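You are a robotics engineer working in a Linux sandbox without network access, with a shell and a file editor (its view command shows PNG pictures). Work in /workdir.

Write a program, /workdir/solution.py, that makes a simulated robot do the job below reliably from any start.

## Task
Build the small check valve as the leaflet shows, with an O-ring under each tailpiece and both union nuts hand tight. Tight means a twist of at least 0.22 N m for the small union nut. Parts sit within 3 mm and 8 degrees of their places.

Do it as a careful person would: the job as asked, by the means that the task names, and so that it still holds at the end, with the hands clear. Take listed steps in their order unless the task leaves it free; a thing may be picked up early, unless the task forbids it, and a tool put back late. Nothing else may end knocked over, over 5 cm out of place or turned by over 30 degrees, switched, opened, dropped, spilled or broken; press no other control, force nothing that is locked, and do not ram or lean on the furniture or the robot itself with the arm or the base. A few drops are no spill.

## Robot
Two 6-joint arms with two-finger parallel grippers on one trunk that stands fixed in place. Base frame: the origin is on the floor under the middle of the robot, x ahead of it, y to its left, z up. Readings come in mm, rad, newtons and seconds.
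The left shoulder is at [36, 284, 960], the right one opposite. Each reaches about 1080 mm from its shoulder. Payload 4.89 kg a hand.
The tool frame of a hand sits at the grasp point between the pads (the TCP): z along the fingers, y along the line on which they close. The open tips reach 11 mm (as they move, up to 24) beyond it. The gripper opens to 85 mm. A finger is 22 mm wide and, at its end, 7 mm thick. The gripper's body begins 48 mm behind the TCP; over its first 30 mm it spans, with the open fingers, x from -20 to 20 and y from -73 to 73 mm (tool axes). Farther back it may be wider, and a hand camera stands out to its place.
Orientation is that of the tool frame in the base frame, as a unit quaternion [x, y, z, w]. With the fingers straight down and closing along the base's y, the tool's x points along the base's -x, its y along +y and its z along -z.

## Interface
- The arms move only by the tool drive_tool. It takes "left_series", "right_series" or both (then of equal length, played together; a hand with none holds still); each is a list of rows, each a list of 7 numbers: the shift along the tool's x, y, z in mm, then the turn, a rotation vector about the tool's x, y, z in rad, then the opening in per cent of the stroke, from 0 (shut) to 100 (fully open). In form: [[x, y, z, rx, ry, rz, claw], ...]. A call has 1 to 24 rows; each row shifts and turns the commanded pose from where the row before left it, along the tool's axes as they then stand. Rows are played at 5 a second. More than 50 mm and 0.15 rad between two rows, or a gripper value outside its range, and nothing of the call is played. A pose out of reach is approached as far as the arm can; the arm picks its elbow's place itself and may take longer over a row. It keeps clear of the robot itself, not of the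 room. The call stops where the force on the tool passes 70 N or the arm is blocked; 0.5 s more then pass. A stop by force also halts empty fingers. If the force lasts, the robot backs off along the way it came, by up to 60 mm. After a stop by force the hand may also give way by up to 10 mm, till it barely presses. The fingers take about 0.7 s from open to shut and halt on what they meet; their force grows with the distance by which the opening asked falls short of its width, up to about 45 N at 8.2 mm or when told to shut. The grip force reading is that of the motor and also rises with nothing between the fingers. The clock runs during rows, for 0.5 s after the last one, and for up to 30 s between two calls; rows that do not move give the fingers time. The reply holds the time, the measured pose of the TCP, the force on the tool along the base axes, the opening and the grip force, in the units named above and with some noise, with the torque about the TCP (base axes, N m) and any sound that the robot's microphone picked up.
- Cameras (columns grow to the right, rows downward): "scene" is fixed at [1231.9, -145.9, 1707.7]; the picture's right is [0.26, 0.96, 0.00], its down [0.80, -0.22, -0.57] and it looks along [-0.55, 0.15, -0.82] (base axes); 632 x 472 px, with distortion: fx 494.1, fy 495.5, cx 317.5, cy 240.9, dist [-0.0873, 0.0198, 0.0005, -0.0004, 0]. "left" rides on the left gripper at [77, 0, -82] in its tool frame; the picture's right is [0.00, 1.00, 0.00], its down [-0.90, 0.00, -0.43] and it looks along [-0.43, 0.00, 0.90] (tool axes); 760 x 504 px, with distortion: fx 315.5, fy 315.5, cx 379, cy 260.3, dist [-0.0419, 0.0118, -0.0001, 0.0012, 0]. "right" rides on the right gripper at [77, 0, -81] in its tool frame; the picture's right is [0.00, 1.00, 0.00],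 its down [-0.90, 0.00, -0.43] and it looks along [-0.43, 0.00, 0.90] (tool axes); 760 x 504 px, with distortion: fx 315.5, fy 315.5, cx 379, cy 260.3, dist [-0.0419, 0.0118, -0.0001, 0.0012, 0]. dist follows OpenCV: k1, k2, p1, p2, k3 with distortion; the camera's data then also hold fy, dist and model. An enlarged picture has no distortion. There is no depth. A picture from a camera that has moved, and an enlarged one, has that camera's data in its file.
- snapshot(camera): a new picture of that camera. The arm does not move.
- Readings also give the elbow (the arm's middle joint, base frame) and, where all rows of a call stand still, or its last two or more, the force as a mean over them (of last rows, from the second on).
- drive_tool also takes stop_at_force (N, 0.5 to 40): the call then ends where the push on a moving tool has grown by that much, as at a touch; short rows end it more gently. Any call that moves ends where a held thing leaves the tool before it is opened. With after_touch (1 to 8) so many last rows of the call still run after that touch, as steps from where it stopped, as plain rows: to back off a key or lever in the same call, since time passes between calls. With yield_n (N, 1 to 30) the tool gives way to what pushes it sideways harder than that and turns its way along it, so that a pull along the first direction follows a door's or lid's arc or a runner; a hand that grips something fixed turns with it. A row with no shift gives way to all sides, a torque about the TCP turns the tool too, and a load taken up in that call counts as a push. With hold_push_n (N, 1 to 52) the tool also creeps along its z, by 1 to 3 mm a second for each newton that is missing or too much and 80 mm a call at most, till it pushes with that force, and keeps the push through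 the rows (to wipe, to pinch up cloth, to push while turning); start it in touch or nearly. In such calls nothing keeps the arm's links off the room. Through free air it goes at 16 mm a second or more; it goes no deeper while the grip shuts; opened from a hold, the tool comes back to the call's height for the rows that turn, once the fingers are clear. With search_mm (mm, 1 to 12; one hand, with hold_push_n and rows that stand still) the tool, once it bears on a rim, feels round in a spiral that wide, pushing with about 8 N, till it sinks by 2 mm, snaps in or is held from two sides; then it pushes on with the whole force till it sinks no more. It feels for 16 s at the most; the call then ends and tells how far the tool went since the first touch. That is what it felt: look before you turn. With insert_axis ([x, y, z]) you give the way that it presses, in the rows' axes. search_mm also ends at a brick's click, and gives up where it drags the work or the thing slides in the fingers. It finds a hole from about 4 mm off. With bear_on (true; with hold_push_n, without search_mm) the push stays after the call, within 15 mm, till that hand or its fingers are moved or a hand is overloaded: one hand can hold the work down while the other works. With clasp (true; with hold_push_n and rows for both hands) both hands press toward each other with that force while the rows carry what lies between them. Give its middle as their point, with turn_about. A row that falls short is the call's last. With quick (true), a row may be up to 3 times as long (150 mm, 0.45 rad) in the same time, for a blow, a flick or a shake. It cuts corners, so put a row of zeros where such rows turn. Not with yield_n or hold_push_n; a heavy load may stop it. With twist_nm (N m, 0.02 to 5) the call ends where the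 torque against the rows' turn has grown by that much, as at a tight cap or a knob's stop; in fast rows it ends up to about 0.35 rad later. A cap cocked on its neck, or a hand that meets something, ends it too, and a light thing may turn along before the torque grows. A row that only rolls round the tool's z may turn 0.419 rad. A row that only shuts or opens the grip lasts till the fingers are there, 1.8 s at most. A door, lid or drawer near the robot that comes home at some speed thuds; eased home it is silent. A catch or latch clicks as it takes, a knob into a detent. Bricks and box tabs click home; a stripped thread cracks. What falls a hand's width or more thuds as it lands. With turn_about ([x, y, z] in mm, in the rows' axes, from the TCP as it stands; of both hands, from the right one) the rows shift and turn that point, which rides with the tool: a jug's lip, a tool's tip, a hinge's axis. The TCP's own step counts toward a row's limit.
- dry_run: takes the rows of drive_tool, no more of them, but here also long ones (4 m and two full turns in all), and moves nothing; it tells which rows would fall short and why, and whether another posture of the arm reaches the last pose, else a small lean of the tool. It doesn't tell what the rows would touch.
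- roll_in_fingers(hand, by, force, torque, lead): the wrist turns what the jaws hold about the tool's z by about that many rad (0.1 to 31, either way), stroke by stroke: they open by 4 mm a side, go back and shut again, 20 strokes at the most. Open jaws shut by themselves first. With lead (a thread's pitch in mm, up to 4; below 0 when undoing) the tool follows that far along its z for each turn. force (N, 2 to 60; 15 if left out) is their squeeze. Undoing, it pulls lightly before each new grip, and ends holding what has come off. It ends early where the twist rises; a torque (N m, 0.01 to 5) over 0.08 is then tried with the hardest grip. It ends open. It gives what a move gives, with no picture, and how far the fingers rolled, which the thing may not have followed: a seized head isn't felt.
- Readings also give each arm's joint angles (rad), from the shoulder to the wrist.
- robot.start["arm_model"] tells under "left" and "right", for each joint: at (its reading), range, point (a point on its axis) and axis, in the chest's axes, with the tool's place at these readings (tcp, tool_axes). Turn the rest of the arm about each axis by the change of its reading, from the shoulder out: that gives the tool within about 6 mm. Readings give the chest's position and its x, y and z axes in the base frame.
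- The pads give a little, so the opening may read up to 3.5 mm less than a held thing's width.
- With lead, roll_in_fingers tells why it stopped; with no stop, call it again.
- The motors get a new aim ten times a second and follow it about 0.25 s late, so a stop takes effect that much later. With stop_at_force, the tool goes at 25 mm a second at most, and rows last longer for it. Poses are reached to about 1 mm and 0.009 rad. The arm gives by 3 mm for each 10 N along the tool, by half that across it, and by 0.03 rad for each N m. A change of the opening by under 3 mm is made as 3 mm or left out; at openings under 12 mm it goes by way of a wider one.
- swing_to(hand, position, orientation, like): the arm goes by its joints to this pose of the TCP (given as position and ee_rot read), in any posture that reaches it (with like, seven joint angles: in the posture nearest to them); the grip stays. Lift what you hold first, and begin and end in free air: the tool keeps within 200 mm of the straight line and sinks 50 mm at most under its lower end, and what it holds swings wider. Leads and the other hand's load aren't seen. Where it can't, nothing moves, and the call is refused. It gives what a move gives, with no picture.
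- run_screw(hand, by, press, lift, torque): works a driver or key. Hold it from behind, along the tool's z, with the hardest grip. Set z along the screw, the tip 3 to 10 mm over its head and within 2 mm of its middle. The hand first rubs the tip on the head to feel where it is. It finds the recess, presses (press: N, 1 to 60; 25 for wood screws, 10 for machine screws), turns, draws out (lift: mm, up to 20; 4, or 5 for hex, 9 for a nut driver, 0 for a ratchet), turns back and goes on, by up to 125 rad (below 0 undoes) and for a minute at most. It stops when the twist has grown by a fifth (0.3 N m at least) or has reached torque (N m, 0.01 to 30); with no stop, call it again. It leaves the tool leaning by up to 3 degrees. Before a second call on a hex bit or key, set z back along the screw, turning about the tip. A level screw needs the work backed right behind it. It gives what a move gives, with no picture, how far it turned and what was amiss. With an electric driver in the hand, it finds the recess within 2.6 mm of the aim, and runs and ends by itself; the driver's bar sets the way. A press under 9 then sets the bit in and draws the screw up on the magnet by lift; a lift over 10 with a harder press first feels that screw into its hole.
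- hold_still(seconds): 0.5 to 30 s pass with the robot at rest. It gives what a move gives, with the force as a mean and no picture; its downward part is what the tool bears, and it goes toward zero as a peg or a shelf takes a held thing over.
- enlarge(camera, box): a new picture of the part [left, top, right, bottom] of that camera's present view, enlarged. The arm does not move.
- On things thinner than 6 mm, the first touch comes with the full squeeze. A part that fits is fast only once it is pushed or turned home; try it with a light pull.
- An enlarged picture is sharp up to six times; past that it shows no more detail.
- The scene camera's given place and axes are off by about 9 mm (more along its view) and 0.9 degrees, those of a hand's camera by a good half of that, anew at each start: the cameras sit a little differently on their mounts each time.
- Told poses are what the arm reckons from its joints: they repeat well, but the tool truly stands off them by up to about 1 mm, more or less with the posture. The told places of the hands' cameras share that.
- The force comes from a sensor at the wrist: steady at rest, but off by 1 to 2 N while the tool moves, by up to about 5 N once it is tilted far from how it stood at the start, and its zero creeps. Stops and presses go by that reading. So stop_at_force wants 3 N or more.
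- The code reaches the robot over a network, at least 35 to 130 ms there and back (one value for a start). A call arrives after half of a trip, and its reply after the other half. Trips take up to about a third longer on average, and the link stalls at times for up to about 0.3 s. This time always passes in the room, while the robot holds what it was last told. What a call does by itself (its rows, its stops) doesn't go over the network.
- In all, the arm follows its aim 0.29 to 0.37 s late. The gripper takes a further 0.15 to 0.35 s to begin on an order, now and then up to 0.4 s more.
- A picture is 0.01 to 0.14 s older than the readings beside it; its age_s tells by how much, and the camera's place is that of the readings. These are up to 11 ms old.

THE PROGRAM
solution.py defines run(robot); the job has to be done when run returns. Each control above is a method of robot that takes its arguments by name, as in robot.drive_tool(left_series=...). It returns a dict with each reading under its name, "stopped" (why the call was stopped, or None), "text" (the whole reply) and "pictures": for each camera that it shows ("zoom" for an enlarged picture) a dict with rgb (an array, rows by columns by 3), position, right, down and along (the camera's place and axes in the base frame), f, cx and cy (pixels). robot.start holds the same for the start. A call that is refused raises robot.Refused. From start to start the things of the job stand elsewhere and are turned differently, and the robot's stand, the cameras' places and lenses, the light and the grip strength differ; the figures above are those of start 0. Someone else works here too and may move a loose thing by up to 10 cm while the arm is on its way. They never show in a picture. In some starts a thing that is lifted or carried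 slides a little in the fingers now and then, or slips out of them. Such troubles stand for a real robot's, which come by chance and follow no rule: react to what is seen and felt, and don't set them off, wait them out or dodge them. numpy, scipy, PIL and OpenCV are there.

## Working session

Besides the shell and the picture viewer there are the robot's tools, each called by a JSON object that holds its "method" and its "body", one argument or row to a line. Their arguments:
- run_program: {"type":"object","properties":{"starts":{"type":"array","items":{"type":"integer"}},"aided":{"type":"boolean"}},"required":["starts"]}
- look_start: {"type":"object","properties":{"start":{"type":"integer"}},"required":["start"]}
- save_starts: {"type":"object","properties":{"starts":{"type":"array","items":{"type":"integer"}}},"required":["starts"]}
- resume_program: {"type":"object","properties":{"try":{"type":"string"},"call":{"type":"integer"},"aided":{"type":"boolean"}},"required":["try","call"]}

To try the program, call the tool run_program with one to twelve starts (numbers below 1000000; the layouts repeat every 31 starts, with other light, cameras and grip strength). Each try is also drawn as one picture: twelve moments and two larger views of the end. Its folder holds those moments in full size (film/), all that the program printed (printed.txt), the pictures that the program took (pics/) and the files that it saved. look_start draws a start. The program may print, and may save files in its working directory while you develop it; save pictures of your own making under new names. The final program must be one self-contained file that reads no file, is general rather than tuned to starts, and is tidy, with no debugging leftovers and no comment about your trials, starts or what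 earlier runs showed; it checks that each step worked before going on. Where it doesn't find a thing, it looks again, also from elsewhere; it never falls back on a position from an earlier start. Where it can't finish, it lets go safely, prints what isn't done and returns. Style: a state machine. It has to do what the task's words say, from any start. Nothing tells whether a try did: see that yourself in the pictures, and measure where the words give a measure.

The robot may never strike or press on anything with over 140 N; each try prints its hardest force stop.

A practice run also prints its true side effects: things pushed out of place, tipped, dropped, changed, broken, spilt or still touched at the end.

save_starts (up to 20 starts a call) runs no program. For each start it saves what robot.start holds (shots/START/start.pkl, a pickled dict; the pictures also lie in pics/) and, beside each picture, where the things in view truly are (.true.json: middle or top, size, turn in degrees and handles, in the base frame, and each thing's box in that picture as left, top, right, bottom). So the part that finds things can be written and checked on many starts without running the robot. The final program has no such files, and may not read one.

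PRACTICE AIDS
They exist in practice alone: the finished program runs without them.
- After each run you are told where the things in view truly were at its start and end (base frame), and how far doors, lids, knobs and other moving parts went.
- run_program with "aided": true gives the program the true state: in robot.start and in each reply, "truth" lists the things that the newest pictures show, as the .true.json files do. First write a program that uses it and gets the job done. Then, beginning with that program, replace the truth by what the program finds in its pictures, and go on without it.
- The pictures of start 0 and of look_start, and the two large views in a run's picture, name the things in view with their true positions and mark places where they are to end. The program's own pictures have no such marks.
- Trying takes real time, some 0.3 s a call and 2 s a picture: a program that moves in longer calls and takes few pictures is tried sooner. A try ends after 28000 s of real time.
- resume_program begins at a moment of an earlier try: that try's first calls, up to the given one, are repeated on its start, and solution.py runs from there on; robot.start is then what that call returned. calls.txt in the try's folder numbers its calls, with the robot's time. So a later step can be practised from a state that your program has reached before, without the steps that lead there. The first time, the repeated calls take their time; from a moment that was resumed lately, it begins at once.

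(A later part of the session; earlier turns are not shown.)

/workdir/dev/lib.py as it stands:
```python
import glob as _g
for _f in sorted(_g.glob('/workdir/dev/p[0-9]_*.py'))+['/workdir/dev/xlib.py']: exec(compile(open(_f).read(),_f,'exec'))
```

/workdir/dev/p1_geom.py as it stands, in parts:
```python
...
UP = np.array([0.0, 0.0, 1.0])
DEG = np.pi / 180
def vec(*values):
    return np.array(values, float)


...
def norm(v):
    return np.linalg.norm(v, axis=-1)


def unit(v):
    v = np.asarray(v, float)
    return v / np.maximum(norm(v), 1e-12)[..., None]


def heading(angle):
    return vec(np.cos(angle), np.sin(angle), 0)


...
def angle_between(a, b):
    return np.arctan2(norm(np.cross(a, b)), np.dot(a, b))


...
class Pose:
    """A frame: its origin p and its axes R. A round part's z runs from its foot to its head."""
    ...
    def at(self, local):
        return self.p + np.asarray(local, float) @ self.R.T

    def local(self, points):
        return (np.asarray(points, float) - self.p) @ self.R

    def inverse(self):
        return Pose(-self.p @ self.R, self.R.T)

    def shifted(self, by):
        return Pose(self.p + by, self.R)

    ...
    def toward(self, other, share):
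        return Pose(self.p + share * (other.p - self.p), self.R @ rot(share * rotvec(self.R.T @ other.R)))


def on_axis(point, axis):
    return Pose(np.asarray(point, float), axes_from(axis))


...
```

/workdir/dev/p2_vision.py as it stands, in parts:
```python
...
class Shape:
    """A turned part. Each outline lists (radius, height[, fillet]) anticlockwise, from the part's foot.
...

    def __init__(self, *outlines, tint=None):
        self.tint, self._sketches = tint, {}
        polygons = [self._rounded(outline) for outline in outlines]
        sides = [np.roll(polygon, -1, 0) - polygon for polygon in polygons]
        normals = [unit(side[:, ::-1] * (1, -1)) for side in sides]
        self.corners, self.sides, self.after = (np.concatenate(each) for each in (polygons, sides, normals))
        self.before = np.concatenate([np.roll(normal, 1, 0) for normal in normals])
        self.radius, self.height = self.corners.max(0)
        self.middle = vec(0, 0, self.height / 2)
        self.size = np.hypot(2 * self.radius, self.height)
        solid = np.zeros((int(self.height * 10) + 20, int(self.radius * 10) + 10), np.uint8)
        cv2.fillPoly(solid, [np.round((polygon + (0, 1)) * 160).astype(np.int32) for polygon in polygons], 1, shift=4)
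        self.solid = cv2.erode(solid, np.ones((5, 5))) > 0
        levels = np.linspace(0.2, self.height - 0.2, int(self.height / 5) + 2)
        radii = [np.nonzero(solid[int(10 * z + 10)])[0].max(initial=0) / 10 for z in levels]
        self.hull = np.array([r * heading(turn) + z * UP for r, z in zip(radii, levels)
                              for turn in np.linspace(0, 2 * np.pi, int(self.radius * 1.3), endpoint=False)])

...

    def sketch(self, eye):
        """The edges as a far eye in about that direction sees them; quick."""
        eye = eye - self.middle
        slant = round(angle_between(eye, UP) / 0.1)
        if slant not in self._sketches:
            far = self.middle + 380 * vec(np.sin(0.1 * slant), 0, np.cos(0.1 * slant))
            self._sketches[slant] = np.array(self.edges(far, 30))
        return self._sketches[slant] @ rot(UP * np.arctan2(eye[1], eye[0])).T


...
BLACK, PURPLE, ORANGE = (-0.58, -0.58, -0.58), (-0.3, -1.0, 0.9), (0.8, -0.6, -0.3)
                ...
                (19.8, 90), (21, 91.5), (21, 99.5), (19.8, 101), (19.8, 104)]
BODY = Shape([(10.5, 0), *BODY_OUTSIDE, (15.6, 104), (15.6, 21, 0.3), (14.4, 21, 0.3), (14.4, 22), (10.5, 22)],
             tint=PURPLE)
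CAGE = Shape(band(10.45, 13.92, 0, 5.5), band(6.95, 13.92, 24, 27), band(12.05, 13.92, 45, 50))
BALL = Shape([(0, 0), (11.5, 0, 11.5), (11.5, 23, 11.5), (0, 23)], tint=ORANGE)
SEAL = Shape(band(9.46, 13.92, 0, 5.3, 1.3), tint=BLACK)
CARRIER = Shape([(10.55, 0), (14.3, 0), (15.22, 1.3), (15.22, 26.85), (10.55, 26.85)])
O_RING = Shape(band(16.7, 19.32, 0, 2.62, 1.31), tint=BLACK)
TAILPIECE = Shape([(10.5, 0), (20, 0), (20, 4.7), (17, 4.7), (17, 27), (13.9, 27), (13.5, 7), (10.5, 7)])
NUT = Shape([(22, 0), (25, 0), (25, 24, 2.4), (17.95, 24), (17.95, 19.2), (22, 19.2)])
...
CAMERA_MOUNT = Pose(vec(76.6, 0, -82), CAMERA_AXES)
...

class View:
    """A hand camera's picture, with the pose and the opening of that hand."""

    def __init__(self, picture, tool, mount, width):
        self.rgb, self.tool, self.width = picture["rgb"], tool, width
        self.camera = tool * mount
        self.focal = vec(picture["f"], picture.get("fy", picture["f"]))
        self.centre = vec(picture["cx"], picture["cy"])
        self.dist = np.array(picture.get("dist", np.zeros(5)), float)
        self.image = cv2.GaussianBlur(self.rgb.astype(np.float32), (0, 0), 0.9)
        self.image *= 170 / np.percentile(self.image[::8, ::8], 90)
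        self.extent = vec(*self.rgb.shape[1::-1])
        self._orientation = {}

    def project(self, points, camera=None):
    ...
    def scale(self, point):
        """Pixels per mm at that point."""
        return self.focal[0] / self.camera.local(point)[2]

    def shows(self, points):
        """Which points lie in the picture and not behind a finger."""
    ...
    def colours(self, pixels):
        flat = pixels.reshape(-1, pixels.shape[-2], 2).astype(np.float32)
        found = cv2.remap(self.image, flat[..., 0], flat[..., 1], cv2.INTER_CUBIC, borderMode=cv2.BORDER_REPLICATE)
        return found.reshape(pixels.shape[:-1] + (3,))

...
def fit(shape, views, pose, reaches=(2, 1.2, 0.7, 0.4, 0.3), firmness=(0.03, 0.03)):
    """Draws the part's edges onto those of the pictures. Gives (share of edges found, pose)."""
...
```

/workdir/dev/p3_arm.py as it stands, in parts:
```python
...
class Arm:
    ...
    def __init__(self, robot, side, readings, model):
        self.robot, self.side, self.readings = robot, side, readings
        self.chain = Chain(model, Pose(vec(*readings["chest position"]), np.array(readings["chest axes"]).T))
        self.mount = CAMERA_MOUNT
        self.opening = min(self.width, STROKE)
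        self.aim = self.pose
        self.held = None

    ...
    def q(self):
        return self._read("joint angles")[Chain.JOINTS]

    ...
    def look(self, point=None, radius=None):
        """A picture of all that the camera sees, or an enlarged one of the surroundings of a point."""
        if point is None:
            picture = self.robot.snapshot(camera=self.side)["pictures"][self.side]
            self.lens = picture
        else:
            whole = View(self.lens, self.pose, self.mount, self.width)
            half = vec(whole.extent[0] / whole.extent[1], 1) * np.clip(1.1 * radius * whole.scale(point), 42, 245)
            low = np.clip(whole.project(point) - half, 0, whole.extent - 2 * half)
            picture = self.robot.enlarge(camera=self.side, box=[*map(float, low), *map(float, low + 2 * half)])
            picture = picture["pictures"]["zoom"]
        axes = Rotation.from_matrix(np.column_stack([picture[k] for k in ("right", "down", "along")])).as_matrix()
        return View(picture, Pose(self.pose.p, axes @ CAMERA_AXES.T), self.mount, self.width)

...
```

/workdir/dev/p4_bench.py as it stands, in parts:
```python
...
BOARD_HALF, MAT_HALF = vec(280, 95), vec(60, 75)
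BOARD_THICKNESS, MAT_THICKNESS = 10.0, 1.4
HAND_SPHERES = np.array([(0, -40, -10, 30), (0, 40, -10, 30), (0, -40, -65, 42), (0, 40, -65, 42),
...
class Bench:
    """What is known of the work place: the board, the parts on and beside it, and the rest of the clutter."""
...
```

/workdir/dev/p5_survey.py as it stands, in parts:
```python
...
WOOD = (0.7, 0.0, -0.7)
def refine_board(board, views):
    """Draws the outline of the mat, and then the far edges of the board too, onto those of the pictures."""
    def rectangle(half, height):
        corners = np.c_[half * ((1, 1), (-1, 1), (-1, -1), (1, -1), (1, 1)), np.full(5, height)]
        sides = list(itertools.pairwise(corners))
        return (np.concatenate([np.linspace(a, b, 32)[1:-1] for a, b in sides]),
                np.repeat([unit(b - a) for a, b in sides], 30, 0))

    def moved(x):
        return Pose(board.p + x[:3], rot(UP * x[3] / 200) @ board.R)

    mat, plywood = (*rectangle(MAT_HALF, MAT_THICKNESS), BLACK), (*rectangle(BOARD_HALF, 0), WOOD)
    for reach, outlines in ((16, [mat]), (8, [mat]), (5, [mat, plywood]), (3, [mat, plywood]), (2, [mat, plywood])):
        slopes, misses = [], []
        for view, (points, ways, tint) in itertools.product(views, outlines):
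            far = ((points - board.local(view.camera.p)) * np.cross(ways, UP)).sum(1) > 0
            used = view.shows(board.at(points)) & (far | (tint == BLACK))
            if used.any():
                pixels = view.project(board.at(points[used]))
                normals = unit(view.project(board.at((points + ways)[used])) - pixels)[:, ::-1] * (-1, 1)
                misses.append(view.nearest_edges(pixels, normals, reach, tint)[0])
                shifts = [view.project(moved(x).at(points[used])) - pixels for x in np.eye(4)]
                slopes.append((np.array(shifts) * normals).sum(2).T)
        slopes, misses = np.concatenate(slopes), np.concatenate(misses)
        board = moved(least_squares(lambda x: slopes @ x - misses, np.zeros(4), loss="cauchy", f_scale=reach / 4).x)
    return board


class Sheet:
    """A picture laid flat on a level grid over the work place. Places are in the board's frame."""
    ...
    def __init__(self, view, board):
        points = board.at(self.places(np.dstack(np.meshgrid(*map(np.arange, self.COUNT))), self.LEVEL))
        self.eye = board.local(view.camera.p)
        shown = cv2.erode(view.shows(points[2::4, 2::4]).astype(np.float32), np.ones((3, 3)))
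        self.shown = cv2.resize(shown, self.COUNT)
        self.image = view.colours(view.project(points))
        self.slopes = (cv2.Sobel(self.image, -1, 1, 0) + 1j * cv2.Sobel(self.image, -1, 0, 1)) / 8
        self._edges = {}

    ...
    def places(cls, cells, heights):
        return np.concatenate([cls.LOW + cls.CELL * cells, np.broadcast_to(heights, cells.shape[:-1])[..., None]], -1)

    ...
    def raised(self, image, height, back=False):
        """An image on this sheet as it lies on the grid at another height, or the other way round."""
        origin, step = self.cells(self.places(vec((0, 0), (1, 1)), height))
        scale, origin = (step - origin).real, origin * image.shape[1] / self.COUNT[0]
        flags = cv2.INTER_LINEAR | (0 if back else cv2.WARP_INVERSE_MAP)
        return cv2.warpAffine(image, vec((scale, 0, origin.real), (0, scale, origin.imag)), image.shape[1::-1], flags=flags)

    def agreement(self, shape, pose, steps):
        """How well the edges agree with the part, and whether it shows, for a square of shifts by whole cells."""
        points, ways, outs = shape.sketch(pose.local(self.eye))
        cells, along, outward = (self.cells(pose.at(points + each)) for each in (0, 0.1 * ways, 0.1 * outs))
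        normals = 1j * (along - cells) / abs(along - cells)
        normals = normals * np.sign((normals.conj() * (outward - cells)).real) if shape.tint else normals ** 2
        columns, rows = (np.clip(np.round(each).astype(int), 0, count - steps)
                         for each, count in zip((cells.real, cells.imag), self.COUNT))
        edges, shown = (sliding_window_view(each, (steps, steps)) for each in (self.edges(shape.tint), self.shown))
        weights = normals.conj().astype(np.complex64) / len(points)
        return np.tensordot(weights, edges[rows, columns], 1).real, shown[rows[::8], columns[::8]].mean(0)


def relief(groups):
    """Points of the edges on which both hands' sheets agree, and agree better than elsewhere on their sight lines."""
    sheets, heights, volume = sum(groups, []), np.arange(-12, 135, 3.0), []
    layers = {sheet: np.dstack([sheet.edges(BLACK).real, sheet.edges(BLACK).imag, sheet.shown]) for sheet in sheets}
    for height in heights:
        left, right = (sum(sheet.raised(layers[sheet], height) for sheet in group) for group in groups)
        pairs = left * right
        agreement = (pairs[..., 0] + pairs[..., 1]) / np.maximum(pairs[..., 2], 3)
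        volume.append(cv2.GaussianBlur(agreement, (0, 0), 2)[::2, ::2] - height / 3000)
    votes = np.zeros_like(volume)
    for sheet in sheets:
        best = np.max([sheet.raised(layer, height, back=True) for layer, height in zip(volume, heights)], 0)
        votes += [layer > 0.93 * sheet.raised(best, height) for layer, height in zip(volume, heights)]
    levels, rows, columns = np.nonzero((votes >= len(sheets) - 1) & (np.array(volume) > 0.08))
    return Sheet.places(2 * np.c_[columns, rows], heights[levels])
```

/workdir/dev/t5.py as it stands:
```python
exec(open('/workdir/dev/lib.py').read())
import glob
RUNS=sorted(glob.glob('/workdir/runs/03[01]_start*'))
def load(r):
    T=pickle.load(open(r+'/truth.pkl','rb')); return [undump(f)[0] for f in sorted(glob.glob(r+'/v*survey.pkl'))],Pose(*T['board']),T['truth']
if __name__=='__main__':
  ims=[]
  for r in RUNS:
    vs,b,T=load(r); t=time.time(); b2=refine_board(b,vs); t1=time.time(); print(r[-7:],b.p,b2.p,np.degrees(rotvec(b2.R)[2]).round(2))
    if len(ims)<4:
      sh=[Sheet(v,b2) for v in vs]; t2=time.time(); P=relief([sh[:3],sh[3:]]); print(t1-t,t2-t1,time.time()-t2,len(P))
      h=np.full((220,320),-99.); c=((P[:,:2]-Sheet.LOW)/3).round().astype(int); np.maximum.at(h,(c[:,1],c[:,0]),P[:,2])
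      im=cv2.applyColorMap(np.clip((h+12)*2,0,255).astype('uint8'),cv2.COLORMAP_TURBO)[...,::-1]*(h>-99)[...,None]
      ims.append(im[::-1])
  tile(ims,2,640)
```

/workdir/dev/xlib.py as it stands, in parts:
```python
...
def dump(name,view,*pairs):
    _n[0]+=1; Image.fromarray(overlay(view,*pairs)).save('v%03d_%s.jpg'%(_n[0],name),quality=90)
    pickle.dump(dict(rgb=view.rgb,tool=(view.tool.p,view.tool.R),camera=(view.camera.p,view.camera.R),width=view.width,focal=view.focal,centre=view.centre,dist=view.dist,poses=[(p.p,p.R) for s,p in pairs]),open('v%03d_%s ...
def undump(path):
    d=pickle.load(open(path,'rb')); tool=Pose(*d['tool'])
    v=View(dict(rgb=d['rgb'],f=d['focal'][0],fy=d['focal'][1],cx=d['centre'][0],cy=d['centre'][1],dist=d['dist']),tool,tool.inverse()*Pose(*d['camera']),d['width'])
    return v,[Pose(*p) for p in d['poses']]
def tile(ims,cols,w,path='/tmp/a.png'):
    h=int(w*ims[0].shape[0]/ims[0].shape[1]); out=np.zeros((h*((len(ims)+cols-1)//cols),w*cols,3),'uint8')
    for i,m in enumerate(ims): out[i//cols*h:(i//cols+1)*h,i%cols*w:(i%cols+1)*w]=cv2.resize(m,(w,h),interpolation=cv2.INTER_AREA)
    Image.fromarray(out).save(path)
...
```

View /tmp/a.png

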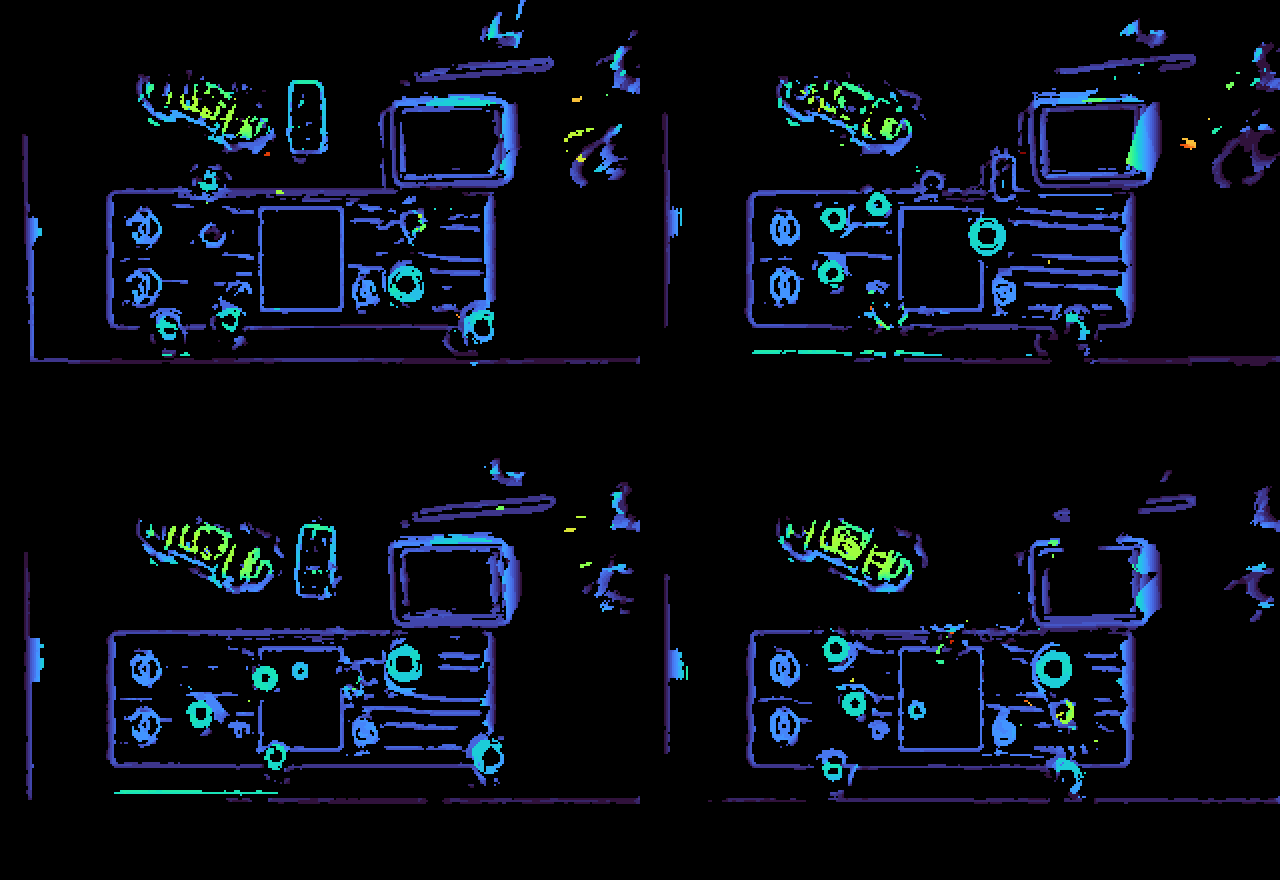

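```bash
cd /workdir; cat > dev/t6.py <<'EOF'
exec(open('/workdir/dev/t5.py').read().split("if __name__")[0])
for r in RUNS:
    vs,b,T=load(r); cal=[undump(f)[0] for f in sorted(glob.glob(r+'/v*cal.pkl'))]
    print(r[-7:],[refine_board(b,g).p for g in (vs[:3],vs[3:])])
EOF
python3 dev/t6.py
```

```text
_start0 [array([700.99, -11.21, 769.33]), array([698.09,  -9.87, 767.87])]
start10 [array([749.75, -10.28, 768.28]), array([749.73,  -9.4 , 769.69])]
start32 [array([751.13, -60.27, 769.96]), array([749.06, -59.74, 768.97])]
start34 [array([ 750.77, -110.46,  768.67]), array([ 749.82, -109.84,  768.35])]
start36 [array([750.67,  90.58, 769.65]), array([748.94,  90.97, 768.27])]
start38 [array([649.72,  40.32, 768.83]), array([649.3 ,  39.31, 769.2 ])]
start39 [array([ 700.62, -110.35,  768.98]), array([ 700.42, -109.87,  769.  ])]
start43 [array([ 750.69, -108.74,  769.07]), array([ 749.  , -110.95,  769.05])]
```

```bash
cd /workdir; python3 - <<'EOF'
s=open('/workdir/dev/p5_survey.py').read()
s=s.replace('''                slopes.append((np.array(shifts) * normals).sum(2).T)
''','''                swell = np.tile([tint == BLACK, tint == WOOD], (len(pixels), 1))
                slopes.append(np.c_[(np.array(shifts) * normals).sum(2).T, swell])
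''').replace("np.zeros(4), loss","np.zeros(6), loss")
open('/workdir/dev/p5_survey.py','w').write(s)
EOF
python3 dev/t6.py
```

```text
_start0 [array([701.03, -11.3 , 769.84]), array([698.05,  -9.5 , 768.86])]
start10 [array([749.73, -10.34, 768.43]), array([749.81,  -9.1 , 770.27])]
start32 [array([751.16, -60.42, 770.75]), array([749.1 , -59.74, 769.28])]
start34 [array([ 750.68, -110.58,  769.68]), array([ 749.89, -109.38,  769.2 ])]
start36 [array([750.52,  90.36, 770.54]), array([749.05,  91.15, 768.99])]
start38 [array([649.69,  40.24, 769.38]), array([649.31,  39.3 , 769.5 ])]
start39 [array([ 700.73, -110.48,  769.78]), array([ 700.33, -109.65,  769.78])]
start43 [array([ 750.75, -108.79,  769.32]), array([ 748.8 , -110.59,  769.98])]
```

```bash
cd /workdir; cat >> dev/p5_survey.py <<'EOF'


def leaning(angle, count):
    return [np.cos(angle) * UP + np.sin(angle) * heading(2 * np.pi * k / count) for k in range(count)]


class Survey:
    """Wide pictures of the work place from both hands, and the search for parts in them."""

    def __init__(self, bench, groups):
        self.bench, self.views = bench, sum(groups, [])
        sheets = [[Sheet(view, bench.board) for view in group] for group in groups]
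        self.sheets, self.relief = sum(sheets, []), relief(sheets)
        inside = (abs(self.relief[:, :2] - (30, 45)) < (410, 240)).all(1)
        cells = (self.relief[inside, :2] - Sheet.LOW) / Sheet.CELL
        self.tiles = np.unique([(cells + shift) // Sheet.TILE for shift in (-6, 6)], axis=1).reshape(-1, 2)
        self.tiles = np.unique(self.tiles, axis=0) * Sheet.TILE

    def merit(self, shape, pose, steps=1):
        """The sheets' mean agreement with the part (board's frame), for a square of shifts by whole cells."""
        agreements, shown = np.sum([sheet.agreement(shape, pose, steps) for sheet in self.sheets], 0)
        return agreements / np.maximum(shown, 2.5)

    def guesses(self, shape, axes, on_stand):
        """The best places for the part resting with one of these axes: (merit, pose in the board's frame)."""
        found, board, half = [], self.bench.board, Sheet.TILE // 2
        for tile in self.tiles:
            centre = Sheet.places(tile + half, 0)
            over = [self.bench.floor(board.at(centre), margin) >= board.p[2] for margin in (-50, 50)]
            floors = [-BOARD_THICKNESS] * (not over[0]) + [0.5] * int(over[1]) + [STAND_HEIGHT] * int(on_stand and over[1])
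            for axis, floor in itertools.product(axes, floors):
                askew = 0.1 < abs(axis[2]) < 0.99
                if askew and (floor > 0 or not over[1]):
                    continue
                middle = centre + UP * (floor + shape.resting_height(axis))
                pose = on_axis(middle - axis * shape.height / 2, axis)
                merits = self.merit(shape, pose, Sheet.TILE, )
                row, column = np.unravel_index(merits.argmax(), merits.shape)
                found.append((merits.max(), pose.shifted(Sheet.CELL * vec(column - half, row - half, 0))))
        return sorted(found, key=first, reverse=True)
EOF
python3 - <<'EOF'
s=open('/workdir/dev/p5_survey.py').read()
s=s.replace('''        columns, rows = (np.clip(np.round(each).astype(int), 0, count - steps)
''','''        columns, rows = (np.clip(np.round(each).astype(int) - steps // 2, 0, count - steps)
''').replace("Sheet.TILE, )","Sheet.TILE)")
open('/workdir/dev/p5_survey.py','w').write(s)
s=open('/workdir/dev/p2_vision.py').read()
s=s.replace('''    def sketch(self, eye):''','''    def resting_height(self, axis):
        """How high the part's middle lies above the floor when it rests with its axis this way."""
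        return self.radius * norm(axis[:2]) + self.height / 2 * abs(axis[2])

    def sketch(self, eye):''')
open('/workdir/dev/p2_vision.py','w').write(s)
s=open('/workdir/dev/p4_bench.py').read()
s=s.replace("BOARD_THICKNESS, MAT_THICKNESS = 10.0, 1.4","BOARD_THICKNESS, MAT_THICKNESS, STAND_HEIGHT = 10.0, 1.4, 9.0")
open('/workdir/dev/p4_bench.py','w').write(s)
EOF
cat > dev/t7.py <<'EOF'
exec(open('/workdir/dev/t5.py').read().split("if __name__")[0])
import sys
NAMES={'clear valve body':BODY,'grey ball cage':CAGE,'orange check ball':BALL,'thick seat seal':SEAL,'white seat carrier':CARRIER,'thin o-ring':O_RING,'small tailpiece':TAILPIECE,'small union nut':NUT}
for r in RUNS[int(sys.argv[1]):int(sys.argv[2])]:
    vs,b,T=load(r); b=refine_board(b,vs[:3]).toward(refine_board(b,vs[3:]),.5); B=Bench(b,()); t=time.time(); S=Survey(B,[vs[:3],vs[3:]]); print(r[-7:],len(S.tiles),'%.1f'%(time.time()-t))
    for name,sh in NAMES.items():
        t=time.time(); axes=[UP]+(leaning(22*DEG,8) if sh in(CARRIER,TAILPIECE,NUT) else leaning(np.pi/2,24)[:12] if sh in(BODY,CAGE) else [])
        G=S.guesses(sh,axes,sh in(SEAL,O_RING)); keep=[]
        for m,p in G:
            if all(norm(p.at(sh.middle)-q.at(sh.middle))>15 for _,q in keep): keep.append((m,p))
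            if len(keep)==4: break
        out=''
        for m,p in keep:
            s,f=fit(sh,vs,b*p,(3,2,1.5,1.2),(.3,.3)); c=f.at(sh.middle); d=min((norm(vec(*x['centre'])-c),x['name']) for x in T)
            out+=' | %.2f %.2f %s'%(m,S.merit(sh,b.inverse()*f)[0,0],'OK%.1f t%d'%(d[0],np.degrees(angle_between(f.z,UP))) if d[1]==name and d[0]<8 else d[1][-5:]+'%d'%d[0])
        print('  %-5s %.1fs'%(name[-5:],time.time()-t),out)
EOF
(python3 dev/t7.py 0 2 > /tmp/o1 &  python3 dev/t7.py 2 4 > /tmp/o2; wait); cat /tmp/o1 /tmp/o2
```

```text
_start0 106 2.1
   body 56.9s  | 0.49 0.53 OK3.6 t89 | 0.22 0.24  body88 | 0.19 0.19  tray66 | 0.18 0.17  tray72
   cage 54.8s  | 0.40 0.39 OK1.8 t0 | 0.37 0.38 rrier8 | 0.37 0.39 piece5 | 0.36 0.35  cage47
   ball 5.0s  | 0.63 0.63 OK2.6 t1 | 0.21 0.21 board91 | 0.20 0.21 board93 | 0.20 0.21 piece78
   seal 4.0s  | 0.50 0.60 OK3.8 t2 | 0.31 0.27  ball4 | 0.27 0.26 -ring6 | 0.25 0.25  cage20
  rrier 9.1s  | 0.67 0.66 OK2.4 t22 | 0.65 0.71 piece4 | 0.63 0.62 piece6 | 0.53 0.57  ball11
  -ring 2.8s  | 0.38 0.35 OK4.0 t3 | 0.35 0.32 OK5.3 t0 | 0.19 0.15 piece12 | 0.17 0.17  body37
  piece 13.1s  | 0.59 0.57 OK1.8 t2 | 0.56 0.54 OK2.6 t23 | 0.50 0.50 rrier8 | 0.49 0.50 n nut3
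  n nut 6.6s  | 0.74 0.74 OK0.5 t3 | 0.57 0.61 OK3.7 t17 | 0.50 0.56 -ring11 | 0.50 0.47 piece4
start10 98 2.7
   body 50.6s  | 0.23 0.31 OK5.9 t2 | 0.22 0.22  tray63 | 0.20 0.18  tray53 | 0.18 0.19  cage69
   cage 53.1s  | 0.48 0.46 rrier3 | 0.45 0.51 piece3 | 0.35 0.32 piece11 | 0.34 0.28  tray81
   ball 3.4s  | 0.68 0.71 OK2.3 t1 | 0.25 0.23  body63 | 0.22 0.21 board87 | 0.20 0.23 -ring58
   seal 6.2s  | 0.65 0.68 OK2.0 t1 | 0.29 0.28 -ring9 | 0.27 0.26 -ring7 | 0.27 0.27  cage13
  rrier 9.4s  | 0.75 0.78 OK0.9 t1 | 0.73 0.72 piece3 | 0.71 0.70 piece3 | 0.50 0.50  seal8
  -ring 1.8s  | 0.52 0.48 OK0.6 t1 | 0.48 0.52 OK0.6 t1 | 0.20 0.17 n nut18 | 0.19 0.18 n nut11
  piece 14.2s  | 0.73 0.71 OK1.3 t0 | 0.73 0.72 OK0.6 t1 | 0.54 0.53 n nut2 | 0.52 0.49 rrier1
  n nut 10.7s  | 0.79 0.79 OK2.0 t2 | 0.71 0.77 OK0.8 t16 | 0.62 0.62 piece0 | 0.61 0.59 piece2
start32 103 1.9
   body 52.6s  | 0.34 0.52 OK1.9 t89 | 0.28 0.30  body18 | 0.22 0.20  tray63 | 0.20 0.20  sign82
   cage 55.3s  | 0.42 0.42 OK2.5 t1 | 0.42 0.42 rrier0 | 0.35 0.34 n nut45 | 0.34 0.32 dowel54
   ball 2.3s  | 0.69 0.72 OK0.7 t1 | 0.21 0.21 piece63 | 0.21 0.20  ball56 | 0.21 0.21 rrier58
   seal 3.9s  | 0.71 0.72 OK0.7 t1 | 0.37 0.41 piece63 | 0.28 0.28 -ring9 | 0.26 0.25 -ring8
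  rrier 12.4s  | 0.81 0.85 OK0.9 t0 | 0.68 0.68 piece1 | 0.66 0.67 piece2 | 0.51 0.50  ball10
  -ring 2.4s  | 0.55 0.56 OK0.6 t0 | 0.55 0.54 OK0.8 t0 | 0.17 0.18 rrier10 | 0.15 0.20 -ring16
  piece 12.2s  | 0.71 0.73 OK0.8 t1 | 0.60 0.67 OK0.7 t3 | 0.56 0.54 rrier1 | 0.48 0.47 n nut4
  n nut 8.7s  | 0.79 0.79 OK1.2 t3 | 0.62 0.63 piece0 | 0.56 0.47 OK3.2 t24 | 0.53 0.54 -ring8
start34 98 2.8
   body 48.3s  | 0.26 0.27  tray63 | 0.22 0.24  tray65 | 0.20 0.21  tray50 | 0.20 0.22  tray56
   cage 56.1s  | 0.50 0.51 OK1.1 t0 | 0.47 0.49 rrier10 | 0.47 0.39  tray80 | 0.45 0.43 dowel51
   ball 1.5s  | 0.57 0.58 OK0.6 t3 | 0.24 0.23  tray101 | 0.22 0.24  body84 | 0.21 0.21  seal79
   seal 5.7s  | 0.71 0.72 OK1.0 t3 | 0.37 0.37  cage24 | 0.35 0.40 rrier56 | 0.30 0.27 dowel88
  rrier 11.6s  | 0.86 0.87 OK0.5 t1 | 0.71 0.70 piece3 | 0.65 0.62 piece3 | 0.54 0.51  seal4
  -ring 2.3s  | 0.55 0.56 OK0.9 t0 | 0.50 0.53 OK0.8 t0 | 0.18 0.17 rrier9 | 0.17 0.20 piece12
  piece 13.7s  | 0.70 0.71 OK0.7 t0 | 0.67 0.64 rrier1 | 0.60 0.57 OK0.7 t23 | 0.53 0.52 n nut7
  n nut 12.1s  | 0.84 0.86 OK0.9 t0 | 0.70 0.71 OK2.4 t18 | 0.62 0.62 piece0 | 0.56 0.51 rrier2
```

```bash
cd /workdir; cat > dev/t8.py <<'EOF'
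exec(open('/workdir/dev/t5.py').read().split("if __name__")[0])
ims=[]
for r in RUNS:
    vs,b,T=load(r); row=[]
    for k,h in ((1,'right'),(4,'left')):
        f=sorted(glob.glob(r+'/pics/*%s.png'%h))[0]; im=np.array(Image.open(f).convert('RGB')); w=np.percentile(im.reshape(-1,3),85,axis=0)
        v=vs[k]; v.image=cv2.GaussianBlur(v.rgb.astype(np.float32),(0,0),.9)/w.astype(np.float32)
        pts=b.at(np.mgrid[-250:350:10,110:280:10,-10:-9].reshape(3,-1).T); pts=pts[v.shows(pts)]
        print(r[-7:],h,w,'table',np.median(v.colours(v.project(pts)),0),'mat',np.median(v.colours(v.project(b.at(np.mgrid[-50:50:10,-60:60:10,1:2].reshape(3,-1).T))),0),'wood',np.median(v.colours(v.project(b.at(np.mgrid[100:270:10,-60:60:10,1:2].reshape(3,-1).T))),0))
        for name in('clear valve body','grey ball cage','orange check ball','thick seat seal','small tailpiece'):
            c=vec(*[t for t in T if t['name']==name][0]['centre']); u=v.project(c); half=(58 if 'body' in name else 30)*v.scale(c)
            row.append(cv2.resize(cv2.getRectSubPix(np.clip(v.image*200,0,255).astype('uint8'),(int(2*half),)*2,tuple(map(float,u))),(110,110)))
    ims+=row
tile(ims,10,110)
EOF
python3 dev/t8.py
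```

```text
_start0 right [204. 196. 187.] table [0.84 0.85 0.85] mat [0.31 0.32 0.35] wood [0.87 0.74 0.56]
_start0 left [211. 204. 184.] table [0.95 0.95 0.96] mat [0.32 0.32 0.35] wood [0.91 0.75 0.55]
start10 right [175. 165. 152.] table [0.81 0.81 0.84] mat [0.29 0.3  0.33] wood [0.84 0.72 0.53]
start10 left [165. 163. 157.] table [0.95 0.95 0.95] mat [0.31 0.33 0.35] wood [0.96 0.8  0.59]
start32 right [167. 163. 159.] table [0.94 0.95 0.95] mat [0.33 0.35 0.38] wood [0.93 0.78 0.57]
start32 left [163. 164. 160.] table [1.08 1.08 1.09] mat [0.32 0.34 0.37] wood [0.99 0.82 0.61]
start34 right [182. 176. 166.] table [1.07 1.08 1.08] mat [0.36 0.37 0.4 ] wood [0.96 0.81 0.59]
start34 left [188. 185. 169.] table [0.98 0.98 0.99] mat [0.29 0.29 0.32] wood [0.81 0.68 0.49]
start36 right [179. 180. 179.] table [0.99 0.99 1.  ] mat [0.34 0.36 0.39] wood [0.9  0.77 0.58]
start36 left [189. 187. 183.] table [0.96 0.97 0.98] mat [0.31 0.32 0.35] wood [0.79 0.68 0.5 ]
start38 right [163. 167. 164.] table [0.86 0.87 0.88] mat [0.3  0.31 0.34] wood [0.85 0.71 0.53]
start38 left [152. 157. 154.] table [1.07 1.07 1.08] mat [0.31 0.32 0.35] wood [0.81 0.69 0.53]
start39 right [151. 149. 141.] table [1.09 1.1  1.1 ] mat [0.36 0.38 0.4 ] wood [1.03 0.86 0.63]
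start39 left [155. 150. 142.] table [1.12 1.12 1.14] mat [0.35 0.36 0.39] wood [1.05 0.87 0.65]
start43 right [148. 141. 136.] table [1.04 1.05 1.05] mat [0.33 0.34 0.37] wood [1.   0.83 0.62]
start43 left [154. 147. 138.] table [1.04 1.04 1.05] mat [0.29 0.3  0.33] wood [0.91 0.74 0.55]
```

View /tmp/a.png

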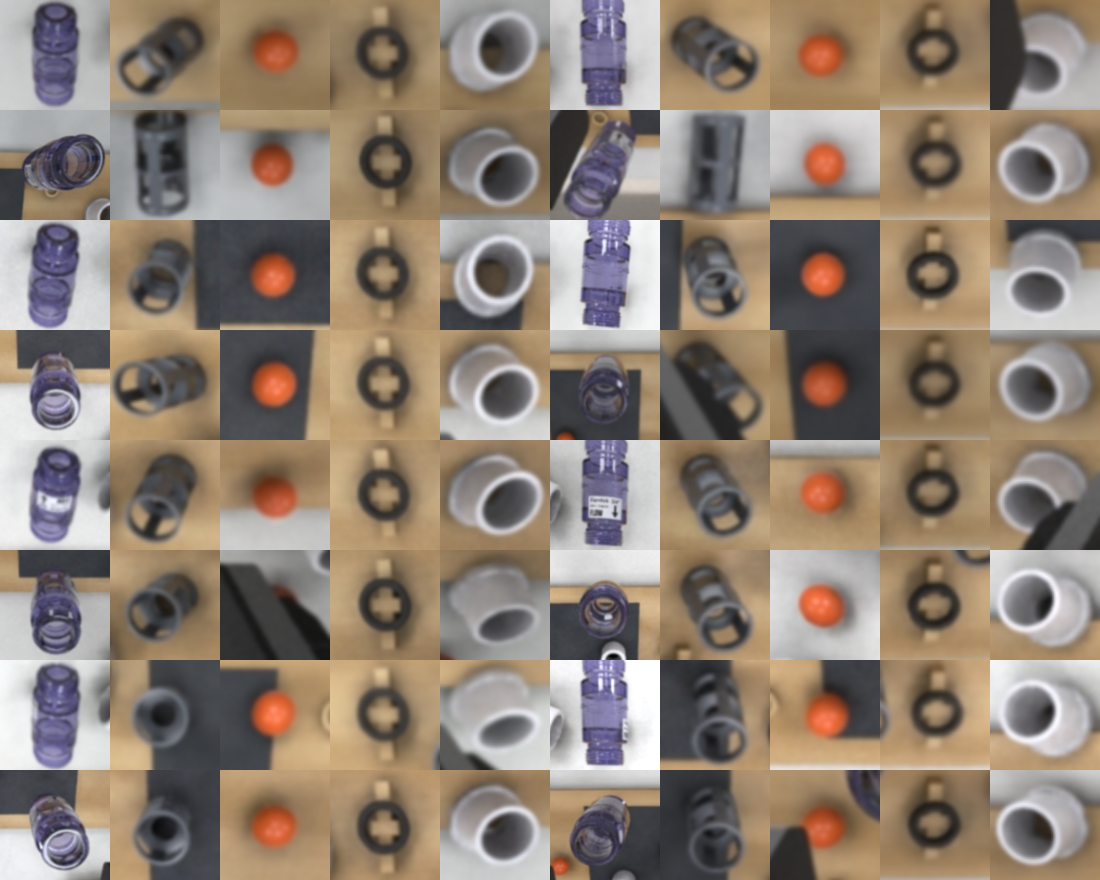

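```bash
cd /workdir; python3 - <<'EOF'
s=open('/workdir/dev/p2_vision.py').read()
s=s.replace('''    def __init__(self, *outlines, tint=None):
        self.tint, self._sketches = tint, {}
''','''    def __init__(self, colour, *outlines, tint=None):
        self.colour, self.tint, self._sketches = colour, tint, {}
''')
s=s.replace('''            self._sketches[slant] = np.array(self.edges(far, 30))
''','''            edges = np.array(self.edges(far, 36))
            self._sketches[slant] = edges[:, np.linspace(0, edges.shape[1] - 1, min(80, edges.shape[1])).astype(int)]
''')
s=s.replace('''BODY = Shape([(10.5''','''BODY = Shape("purple", [(10.5''').replace("(10.5, 22)],\n             tint=PURPLE)","(10.5, 22)],\n             tint=PURPLE)")
for n,c in(('CAGE','grey'),('BALL','orange'),('SEAL','black'),('CARRIER','white'),('O_RING','black'),('TAILPIECE','white'),('NUT','white')):
    s=s.replace('\n%s = Shape('%n,'\n%s = Shape("%s", '%(n,c))
s=s.replace('''class View:
    """A hand camera's picture, with the pose and the opening of that hand."""

    def __init__(self, picture, tool, mount, width):
''','''WHITE_LEVEL = 170


def has_colour(image, colour):
    """Where a white-balanced image shows this colour."""
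    r, g, b = np.moveaxis(image / WHITE_LEVEL, -1, 0)
    tests = {"purple": lambda: (b - g > 0.1 * g + 0.02) & (r > 0.93 * g),
             "orange": lambda: (r > 1.6 * g) & (g > 1.15 * b),
             "white": lambda: (g > 0.42) & (abs(r - b) < 0.2 * g),
             "grey": lambda: (g < 0.62) & (abs(r - b) < 0.13),
             "black": lambda: g < 0.5}
    return tests[colour]()


class View:
    """A hand camera's picture, with the pose and the opening of that hand."""

    def __init__(self, picture, tool, mount, width, white):
''')
s=s.replace('''        self.image = cv2.GaussianBlur(self.rgb.astype(np.float32), (0, 0), 0.9)
        self.image *= 170 / np.percentile(self.image[::8, ::8], 90)
''','''        self.image = cv2.GaussianBlur((self.rgb * (WHITE_LEVEL / white)).astype(np.float32), (0, 0), 0.9)
''')
open('/workdir/dev/p2_vision.py','w').write(s)

s=open('/workdir/dev/p3_arm.py').read()
s=s.replace('''        self.mount = CAMERA_MOUNT
''','''        self.mount = CAMERA_MOUNT
        self.lens = readings["pictures"][side]
        self.white = np.percentile(self.lens["rgb"].reshape(-1, 3), 85, axis=0)
''').replace("            self.lens = picture\n","").replace("self.mount, self.width)","self.mount, self.width, self.white)")
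open('/workdir/dev/p3_arm.py','w').write(s)

s=open('/workdir/dev/xlib.py').read()
s=s.replace("def undump(path):","def undump(path,white=None):").replace("Pose(*d['camera']),d['width'])","Pose(*d['camera']),d['width'],d.get('white',white if white is not None else np.full(3,np.percentile(d['rgb'],90))))")
s=s.replace("pickle.dump(dict(rgb=view.rgb,","pickle.dump(dict(rgb=view.rgb,white=WHITE_LEVEL*view.rgb.mean((0,1))/view.image.mean((0,1)),")
open('/workdir/dev/xlib.py','w').write(s)
s=open('/workdir/dev/t5.py').read()
s=s.replace("return [undump(f)[0] for f in sorted(glob.glob(r+'/v*survey.pkl'))]","W=[np.percentile(np.array(Image.open(sorted(glob.glob(r+'/pics/*%s.png'%h))[0]).convert('RGB')).reshape(-1,3),85,axis=0) for h in('right','left')]; return [undump(f,W[i//3])[0] for i,f in enumerate(sorted(glob.glob(r+'/v*survey.pkl')))]")
open('/workdir/dev/t5.py','w').write(s)

s=open('/workdir/dev/p5_survey.py').read()
a=s.index('    def agreement('); b=s.index('def relief(')
s=s[:a]+'''    def coloured(self, colour):
        if colour not in self._maps:
            self._maps[colour] = has_colour(self.image, colour) * self.shown
        return self._maps[colour]

    def agreement(self, shape, pose, steps):
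        """Whether the part shows, and how well edges and colour agree with it, for a square of shifts by whole cells."""
        def gather(image, spots):
            columns, rows = (np.clip(np.round(each).astype(int) - steps // 2, 0, count - steps)
                             for each, count in zip((spots.real, spots.imag), self.COUNT))
            return sliding_window_view(image, (steps, steps))[rows, columns]

        points, ways, outs = shape.sketch(pose.local(self.eye))
        cells, along, inside = self.cells(pose.at([points, points + 0.1 * ways, points - 1.5 * unit(outs)]))
        shown = gather(self.shown, cells[::5]).mean(0)
        if not shown.any():
            return np.zeros((3, steps, steps))
        normals = 1j * (along - cells) / abs(along - cells)
        normals = normals * np.sign((normals.conj() * (cells - inside)).real) if shape.tint else normals ** 2
        edges = np.einsum("i,ijk", normals.conj().astype(np.complex64), gather(self.edges(shape.tint), cells)).real
        return shown, edges / len(points), gather(self.coloured(shape.colour), inside[::3]).mean(0)


'''+s[b:]
s=s.replace("self._edges","self._maps").replace("self._maps[tint] = real + 1j * imaginary","self._maps[tint] = (real + 1j * imaginary).astype(np.complex64)")
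a=s.index('class Survey:')
s=s[:a]+'''class Survey:
    """Wide pictures of the work place from both hands, and the search for parts in them."""

    def __init__(self, bench, groups):
        boards = [refine_board(bench.board, group) for group in groups]
        self.bench, bench.board = bench, boards[0].toward(boards[1], 0.5)
        sheets = [[Sheet(view, board) for view in group] for group, board in zip(groups, boards)]
        self.sheets, self.relief = sum(sheets, []), relief(sheets)
        self.relief = self.relief[(abs(self.relief[:, :2] - (30, 50)) < (420, 250)).all(1)]
        self.rise = bench.board.p[2] + self.relief[:, 2] - bench.floor(bench.board.at(self.relief), 4)

    def merit(self, shape, pose, steps):
        """Moves the pose (board's frame) by up to half that many cells to where it suits best. Gives (merit, pose)."""
        shown, edges, colour = np.sum([sheet.agreement(shape, pose, steps) for sheet in self.sheets], 0)
        merits = (edges / np.maximum(shown, 2.5) + 0.15) * np.sqrt(colour / np.maximum(shown, 2.5))
        row, column = np.unravel_index(merits.argmax(), merits.shape)
        return merits.max(), pose.shifted(Sheet.CELL * vec(column - steps // 2, row - steps // 2, 0))

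    def tiles(self, shape):
        """Middles of the squares in which this part may lie, by its colour or by edges above the floor."""
        if shape.colour in ("purple", "orange"):
            votes = sum(sheet.raised(sheet.coloured(shape.colour), 15) for sheet in self.sheets)
            spots = Sheet.places(np.argwhere(votes > 1.9)[:, ::-1], 0)
        else:
            spots = self.relief[self.rise > min(shape.height - 8, 5)]
        size = Sheet.TILE * Sheet.CELL
        squares, counts = np.unique(np.concatenate([(spots[:, :2] + shift) // size for shift in (-8, 8)]), axis=0,
                                    return_counts=True)
        middles = np.c_[(squares + 0.5) * size, 0 * counts][counts > 3]
        return middles[(abs(middles[:, :2] - (30, 50)) < (430, 260)).all(1)]

    def candidates(self, shape, axes, count=6):
        """The best places, well apart, for the part resting with one of these axes: (merit, pose)."""
        board, found, best = self.bench.board, [], []
        for middle in self.tiles(shape):
            inside, near = (self.bench.floor(board.at(middle), margin) >= board.p[2] for margin in (-45, 45))
            floors = {-BOARD_THICKNESS: not inside, 0.5: near, STAND_HEIGHT: near and shape.height < STAND_HEIGHT}
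            for axis, floor in itertools.product(axes, filter(floors.get, floors)):
                on_edge = 0.1 < abs(axis[2]) < 0.99
                if not on_edge or (near and floor < 0):
                    foot = middle + UP * (floor + shape.resting_height(axis)) - axis * shape.height / 2
                    found.append(self.merit(shape, on_axis(foot, axis), Sheet.TILE))
        found = [self.merit(shape, self.merit(shape, pose, 12)[1], 4) for _, pose in sorted(found, key=first)[-40:]]
        for merit, pose in sorted(found, key=first, reverse=True):
            if all(norm((board * pose).at(shape.middle) - other.at(shape.middle)) > 18 for _, other in best):
                best.append((merit, board * pose))
        return best[:count]
'''
open('/workdir/dev/p5_survey.py','w').write(s)
s=open('/workdir/dev/t7.py').read()
s=s.replace("b=refine_board(b,vs[:3]).toward(refine_board(b,vs[3:]),.5); ","").replace("len(S.tiles),","")
a=s.index("        G=S.guesses")
s=s[:a]+'''        out=''
        for m,f in S.candidates(sh,axes,4):
            c=f.at(sh.middle); d=min((norm(vec(*x['centre'])-c),x['name']) for x in T)
            out+=' | %.2f %s'%(m,'OK%.1f t%d'%(d[0],np.degrees(angle_between(f.z,UP))) if d[1]==name and d[0]<9 else d[1][-5:]+'%d'%d[0])
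        print('  %-5s %.1fs'%(name[-5:],time.time()-t),out)
'''
open('/workdir/dev/t7.py','w').write(s)
EOF
(python3 dev/t7.py 0 4 > /tmp/o1 &  python3 dev/t7.py 4 8 > /tmp/o2; wait); cat /tmp/o1 /tmp/o2
```

```text
_start0 2.4
   body 0.9s  | 0.57 OK1.9 t90 | 0.34  body19 | 0.31  body84 | 0.30  body87
   cage 4.5s  | 0.54 OK1.5 t0 | 0.35 piece1 | 0.30 valve25 | 0.29  cage34
   ball 0.1s  | 0.80 OK0.7 t0
   seal 0.6s  | 0.76 OK0.9 t0 | 0.46  cage22 | 0.39 -ring6 | 0.36  ball0
  rrier 1.0s  | 0.86 OK1.9 t22 | 0.80 piece2 | 0.74 piece3 | 0.49 n nut8
  -ring 0.6s  | 0.67 OK1.9 t0 | 0.65 OK2.1 t0 | 0.28  body37 | 0.24  seal55
  piece 1.0s  | 0.75 OK1.0 t0 | 0.72 OK1.8 t22 | 0.66 rrier3 | 0.55 n nut5
  n nut 1.1s  | 0.81 OK0.9 t0 | 0.72 OK1.8 t22 | 0.59 piece7 | 0.58 piece2
start10 2.2
   body 0.8s  | 0.35 OK2.2 t0 | 0.19 valve19 | 0.18 valve30 | 0.17  body46
   cage 4.4s  | 0.42 piece3 | 0.39 OK1.1 t90 | 0.37 rrier2 | 0.34 piece12
   ball 0.1s  | 0.70 OK1.0 t0
   seal 0.8s  | 0.86 OK1.6 t0 | 0.45 piece58 | 0.38  cage17 | 0.34 -ring8
  rrier 1.1s  | 0.88 OK0.8 t0 | 0.81 piece2 | 0.78 piece2 | 0.49 n nut7
  -ring 0.9s  | 0.65 OK1.5 t0 | 0.65 OK1.7 t0 | 0.27  body43 | 0.24  seal55
  piece 1.3s  | 0.82 OK0.4 t0 | 0.80 OK0.7 t0 | 0.58 rrier4 | 0.54 n nut1
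  n nut 1.1s  | 0.87 OK1.9 t0 | 0.84 OK3.4 t0 | 0.59 piece4 | 0.50 piece3
start32 2.1
   body 0.7s  | 0.41 OK1.8 t90 | 0.31  sign80 | 0.24  body22 | 0.24  body61
   cage 4.5s  | 0.63 OK0.7 t0 | 0.38 rrier10 | 0.35  ball12 | 0.34 piece11
   ball 0.1s  | 0.84 OK1.2 t0
   seal 0.7s  | 0.91 OK0.9 t0 | 0.37 -ring8 | 0.36 n nut39 | 0.35 dowel68
  rrier 1.0s  | 0.94 OK1.2 t0 | 0.81 piece2 | 0.78 piece1 | 0.48 n nut9
  -ring 0.7s  | 0.75 OK0.8 t0 | 0.75 OK0.6 t0 | 0.27 rrier13 | 0.26 piece43
  piece 1.1s  | 0.82 OK1.1 t0 | 0.81 OK0.2 t0 | 0.54 n nut4 | 0.52 rrier1
  n nut 1.2s  | 0.89 OK2.1 t0 | 0.70 OK2.6 t22 | 0.50 piece6 | 0.50 piece1
start34 1.9
   body 0.9s  | 0.28 OK1.1 t0 | 0.21 n nut22 | 0.21 valve25 | 0.19 valve17
   cage 3.7s  | 0.67 OK0.9 t0 | 0.40 piece3 | 0.36 rrier11 | 0.35  ball11
   ball 0.1s  | 0.63 OK1.6 t0
   seal 0.6s  | 0.89 OK0.5 t0 | 0.49  cage22 | 0.45 dowel237 | 0.38  ball3
  rrier 0.9s  | 0.93 OK0.5 t0 | 0.81 piece2 | 0.76 piece3 | 0.55 n nut3
  -ring 0.7s  | 0.74 OK0.5 t0 | 0.68 OK0.4 t0 | 0.26  ball6 | 0.24 board68
  piece 1.0s  | 0.78 OK1.1 t0 | 0.73 OK0.6 t21 | 0.59 n nut2 | 0.57 rrier1
  n nut 1.0s  | 0.90 OK1.4 t0 | 0.88 OK5.5 t0 | 0.62 piece4 | 0.58 piece4
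start36 2.2
   body 0.8s  | 0.43 OK1.6 t90 | 0.26  body87 | 0.24  body21 | 0.22  body48
   cage 4.4s  | 0.64 OK0.7 t0 | 0.37 dowel242 | 0.35 piece2 | 0.35 rrier11
   ball 0.1s  | 0.83 OK1.2 t0
   seal 0.6s  | 0.90 OK1.4 t0 | 0.44  cage22 | 0.38 -ring7 | 0.35  tray81
  rrier 1.0s  | 0.92 OK0.5 t0 | 0.86 piece1 | 0.82 piece1 | 0.43 n nut6
  -ring 0.6s  | 0.75 OK1.3 t0 | 0.73 OK1.0 t0 | 0.26 board68 | 0.25 rrier60
  piece 1.0s  | 0.82 OK1.1 t0 | 0.77 OK1.3 t0 | 0.53 rrier0 | 0.51 n nut1
  n nut 1.0s  | 0.89 OK1.0 t0 | 0.89 OK0.6 t0 | 0.53 piece6 | 0.49 piece1
start38 2.1
   body 0.9s  | 0.35 OK4.0 t0 | 0.22 valve12 | 0.20 n nut19 | 0.19 valve27
   cage 4.9s  | 0.66 OK0.2 t0 | 0.43 rrier9 | 0.34 n nut29 | 0.30  body46
   ball 0.1s  | 0.79 OK0.5 t0
   seal 0.7s  | 0.91 OK1.1 t0 | 0.47  cage22 | 0.40 n nut39 | 0.40 -ring7
  rrier 1.2s  | 1.00 OK1.9 t0 | 0.81 piece2 | 0.67 piece2 | 0.54  ball3
  -ring 0.9s  | 0.83 OK1.2 t0 | 0.80 OK1.0 t0 | 0.31 rrier13 | 0.25 piece65
  piece 1.1s  | 0.84 OK0.6 t21 | 0.68 OK1.4 t21 | 0.59 rrier1 | 0.56  ball3
  n nut 1.0s  | 0.88 OK0.6 t0 | 0.86 OK0.6 t0 | 0.58 piece3 | 0.56 piece3
start39 1.9
   body 0.7s  | 0.59 OK2.0 t90 | 0.39  body87 | 0.33  body66 | 0.28  body87
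   cage 4.0s  | 0.57 OK1.8 t0 | 0.41 rrier10 | 0.32  cage59 | 0.30 rrier16
   ball 0.1s  | 0.79 OK1.8 t0
   seal 0.6s  | 0.84 OK1.0 t0 | 0.46  ball4 | 0.34 -ring7 | 0.31 board75
  rrier 1.1s  | 0.99 OK1.4 t0 | 0.84 piece2 | 0.80 piece2 | 0.51 n nut8
  -ring 0.6s  | 0.72 OK1.1 t0 | 0.69 OK1.6 t0 | 0.27 board4 | 0.24 board68
  piece 1.0s  | 0.86 OK1.3 t0 | 0.79 OK0.4 t22 | 0.61 rrier2 | 0.59 n nut4
  n nut 1.0s  | 0.89 OK0.7 t0 | 0.86 OK2.6 t0 | 0.64 piece5 | 0.54 piece1
start43 2.2
   body 1.2s  | 0.30 OK2.1 t0 | 0.21 valve12 | 0.18 valve28 | 0.17 n nut28
   cage 4.4s  | 0.54 OK1.3 t0 | 0.41 rrier10 | 0.38 piece2 | 0.31 rrier17
   ball 0.1s  | 0.77 OK1.4 t0
   seal 0.7s  | 0.85 OK1.3 t0 | 0.40  ball1 | 0.36 -ring7 | 0.33 -ring20
  rrier 1.0s  | 0.97 OK1.5 t0 | 0.83 piece2 | 0.79 piece7 | 0.41 n nut11
  -ring 0.6s  | 0.76 OK1.1 t0 | 0.74 OK1.3 t0 | 0.29 rrier13 | 0.25  seal55
  piece 1.1s  | 0.76 OK0.7 t0 | 0.72 OK0.8 t22 | 0.61 rrier1 | 0.52 n nut4
  n nut 1.1s  | 0.84 OK2.6 t0 | 0.83 OK1.4 t0 | 0.61 piece4 | 0.58 piece2
```

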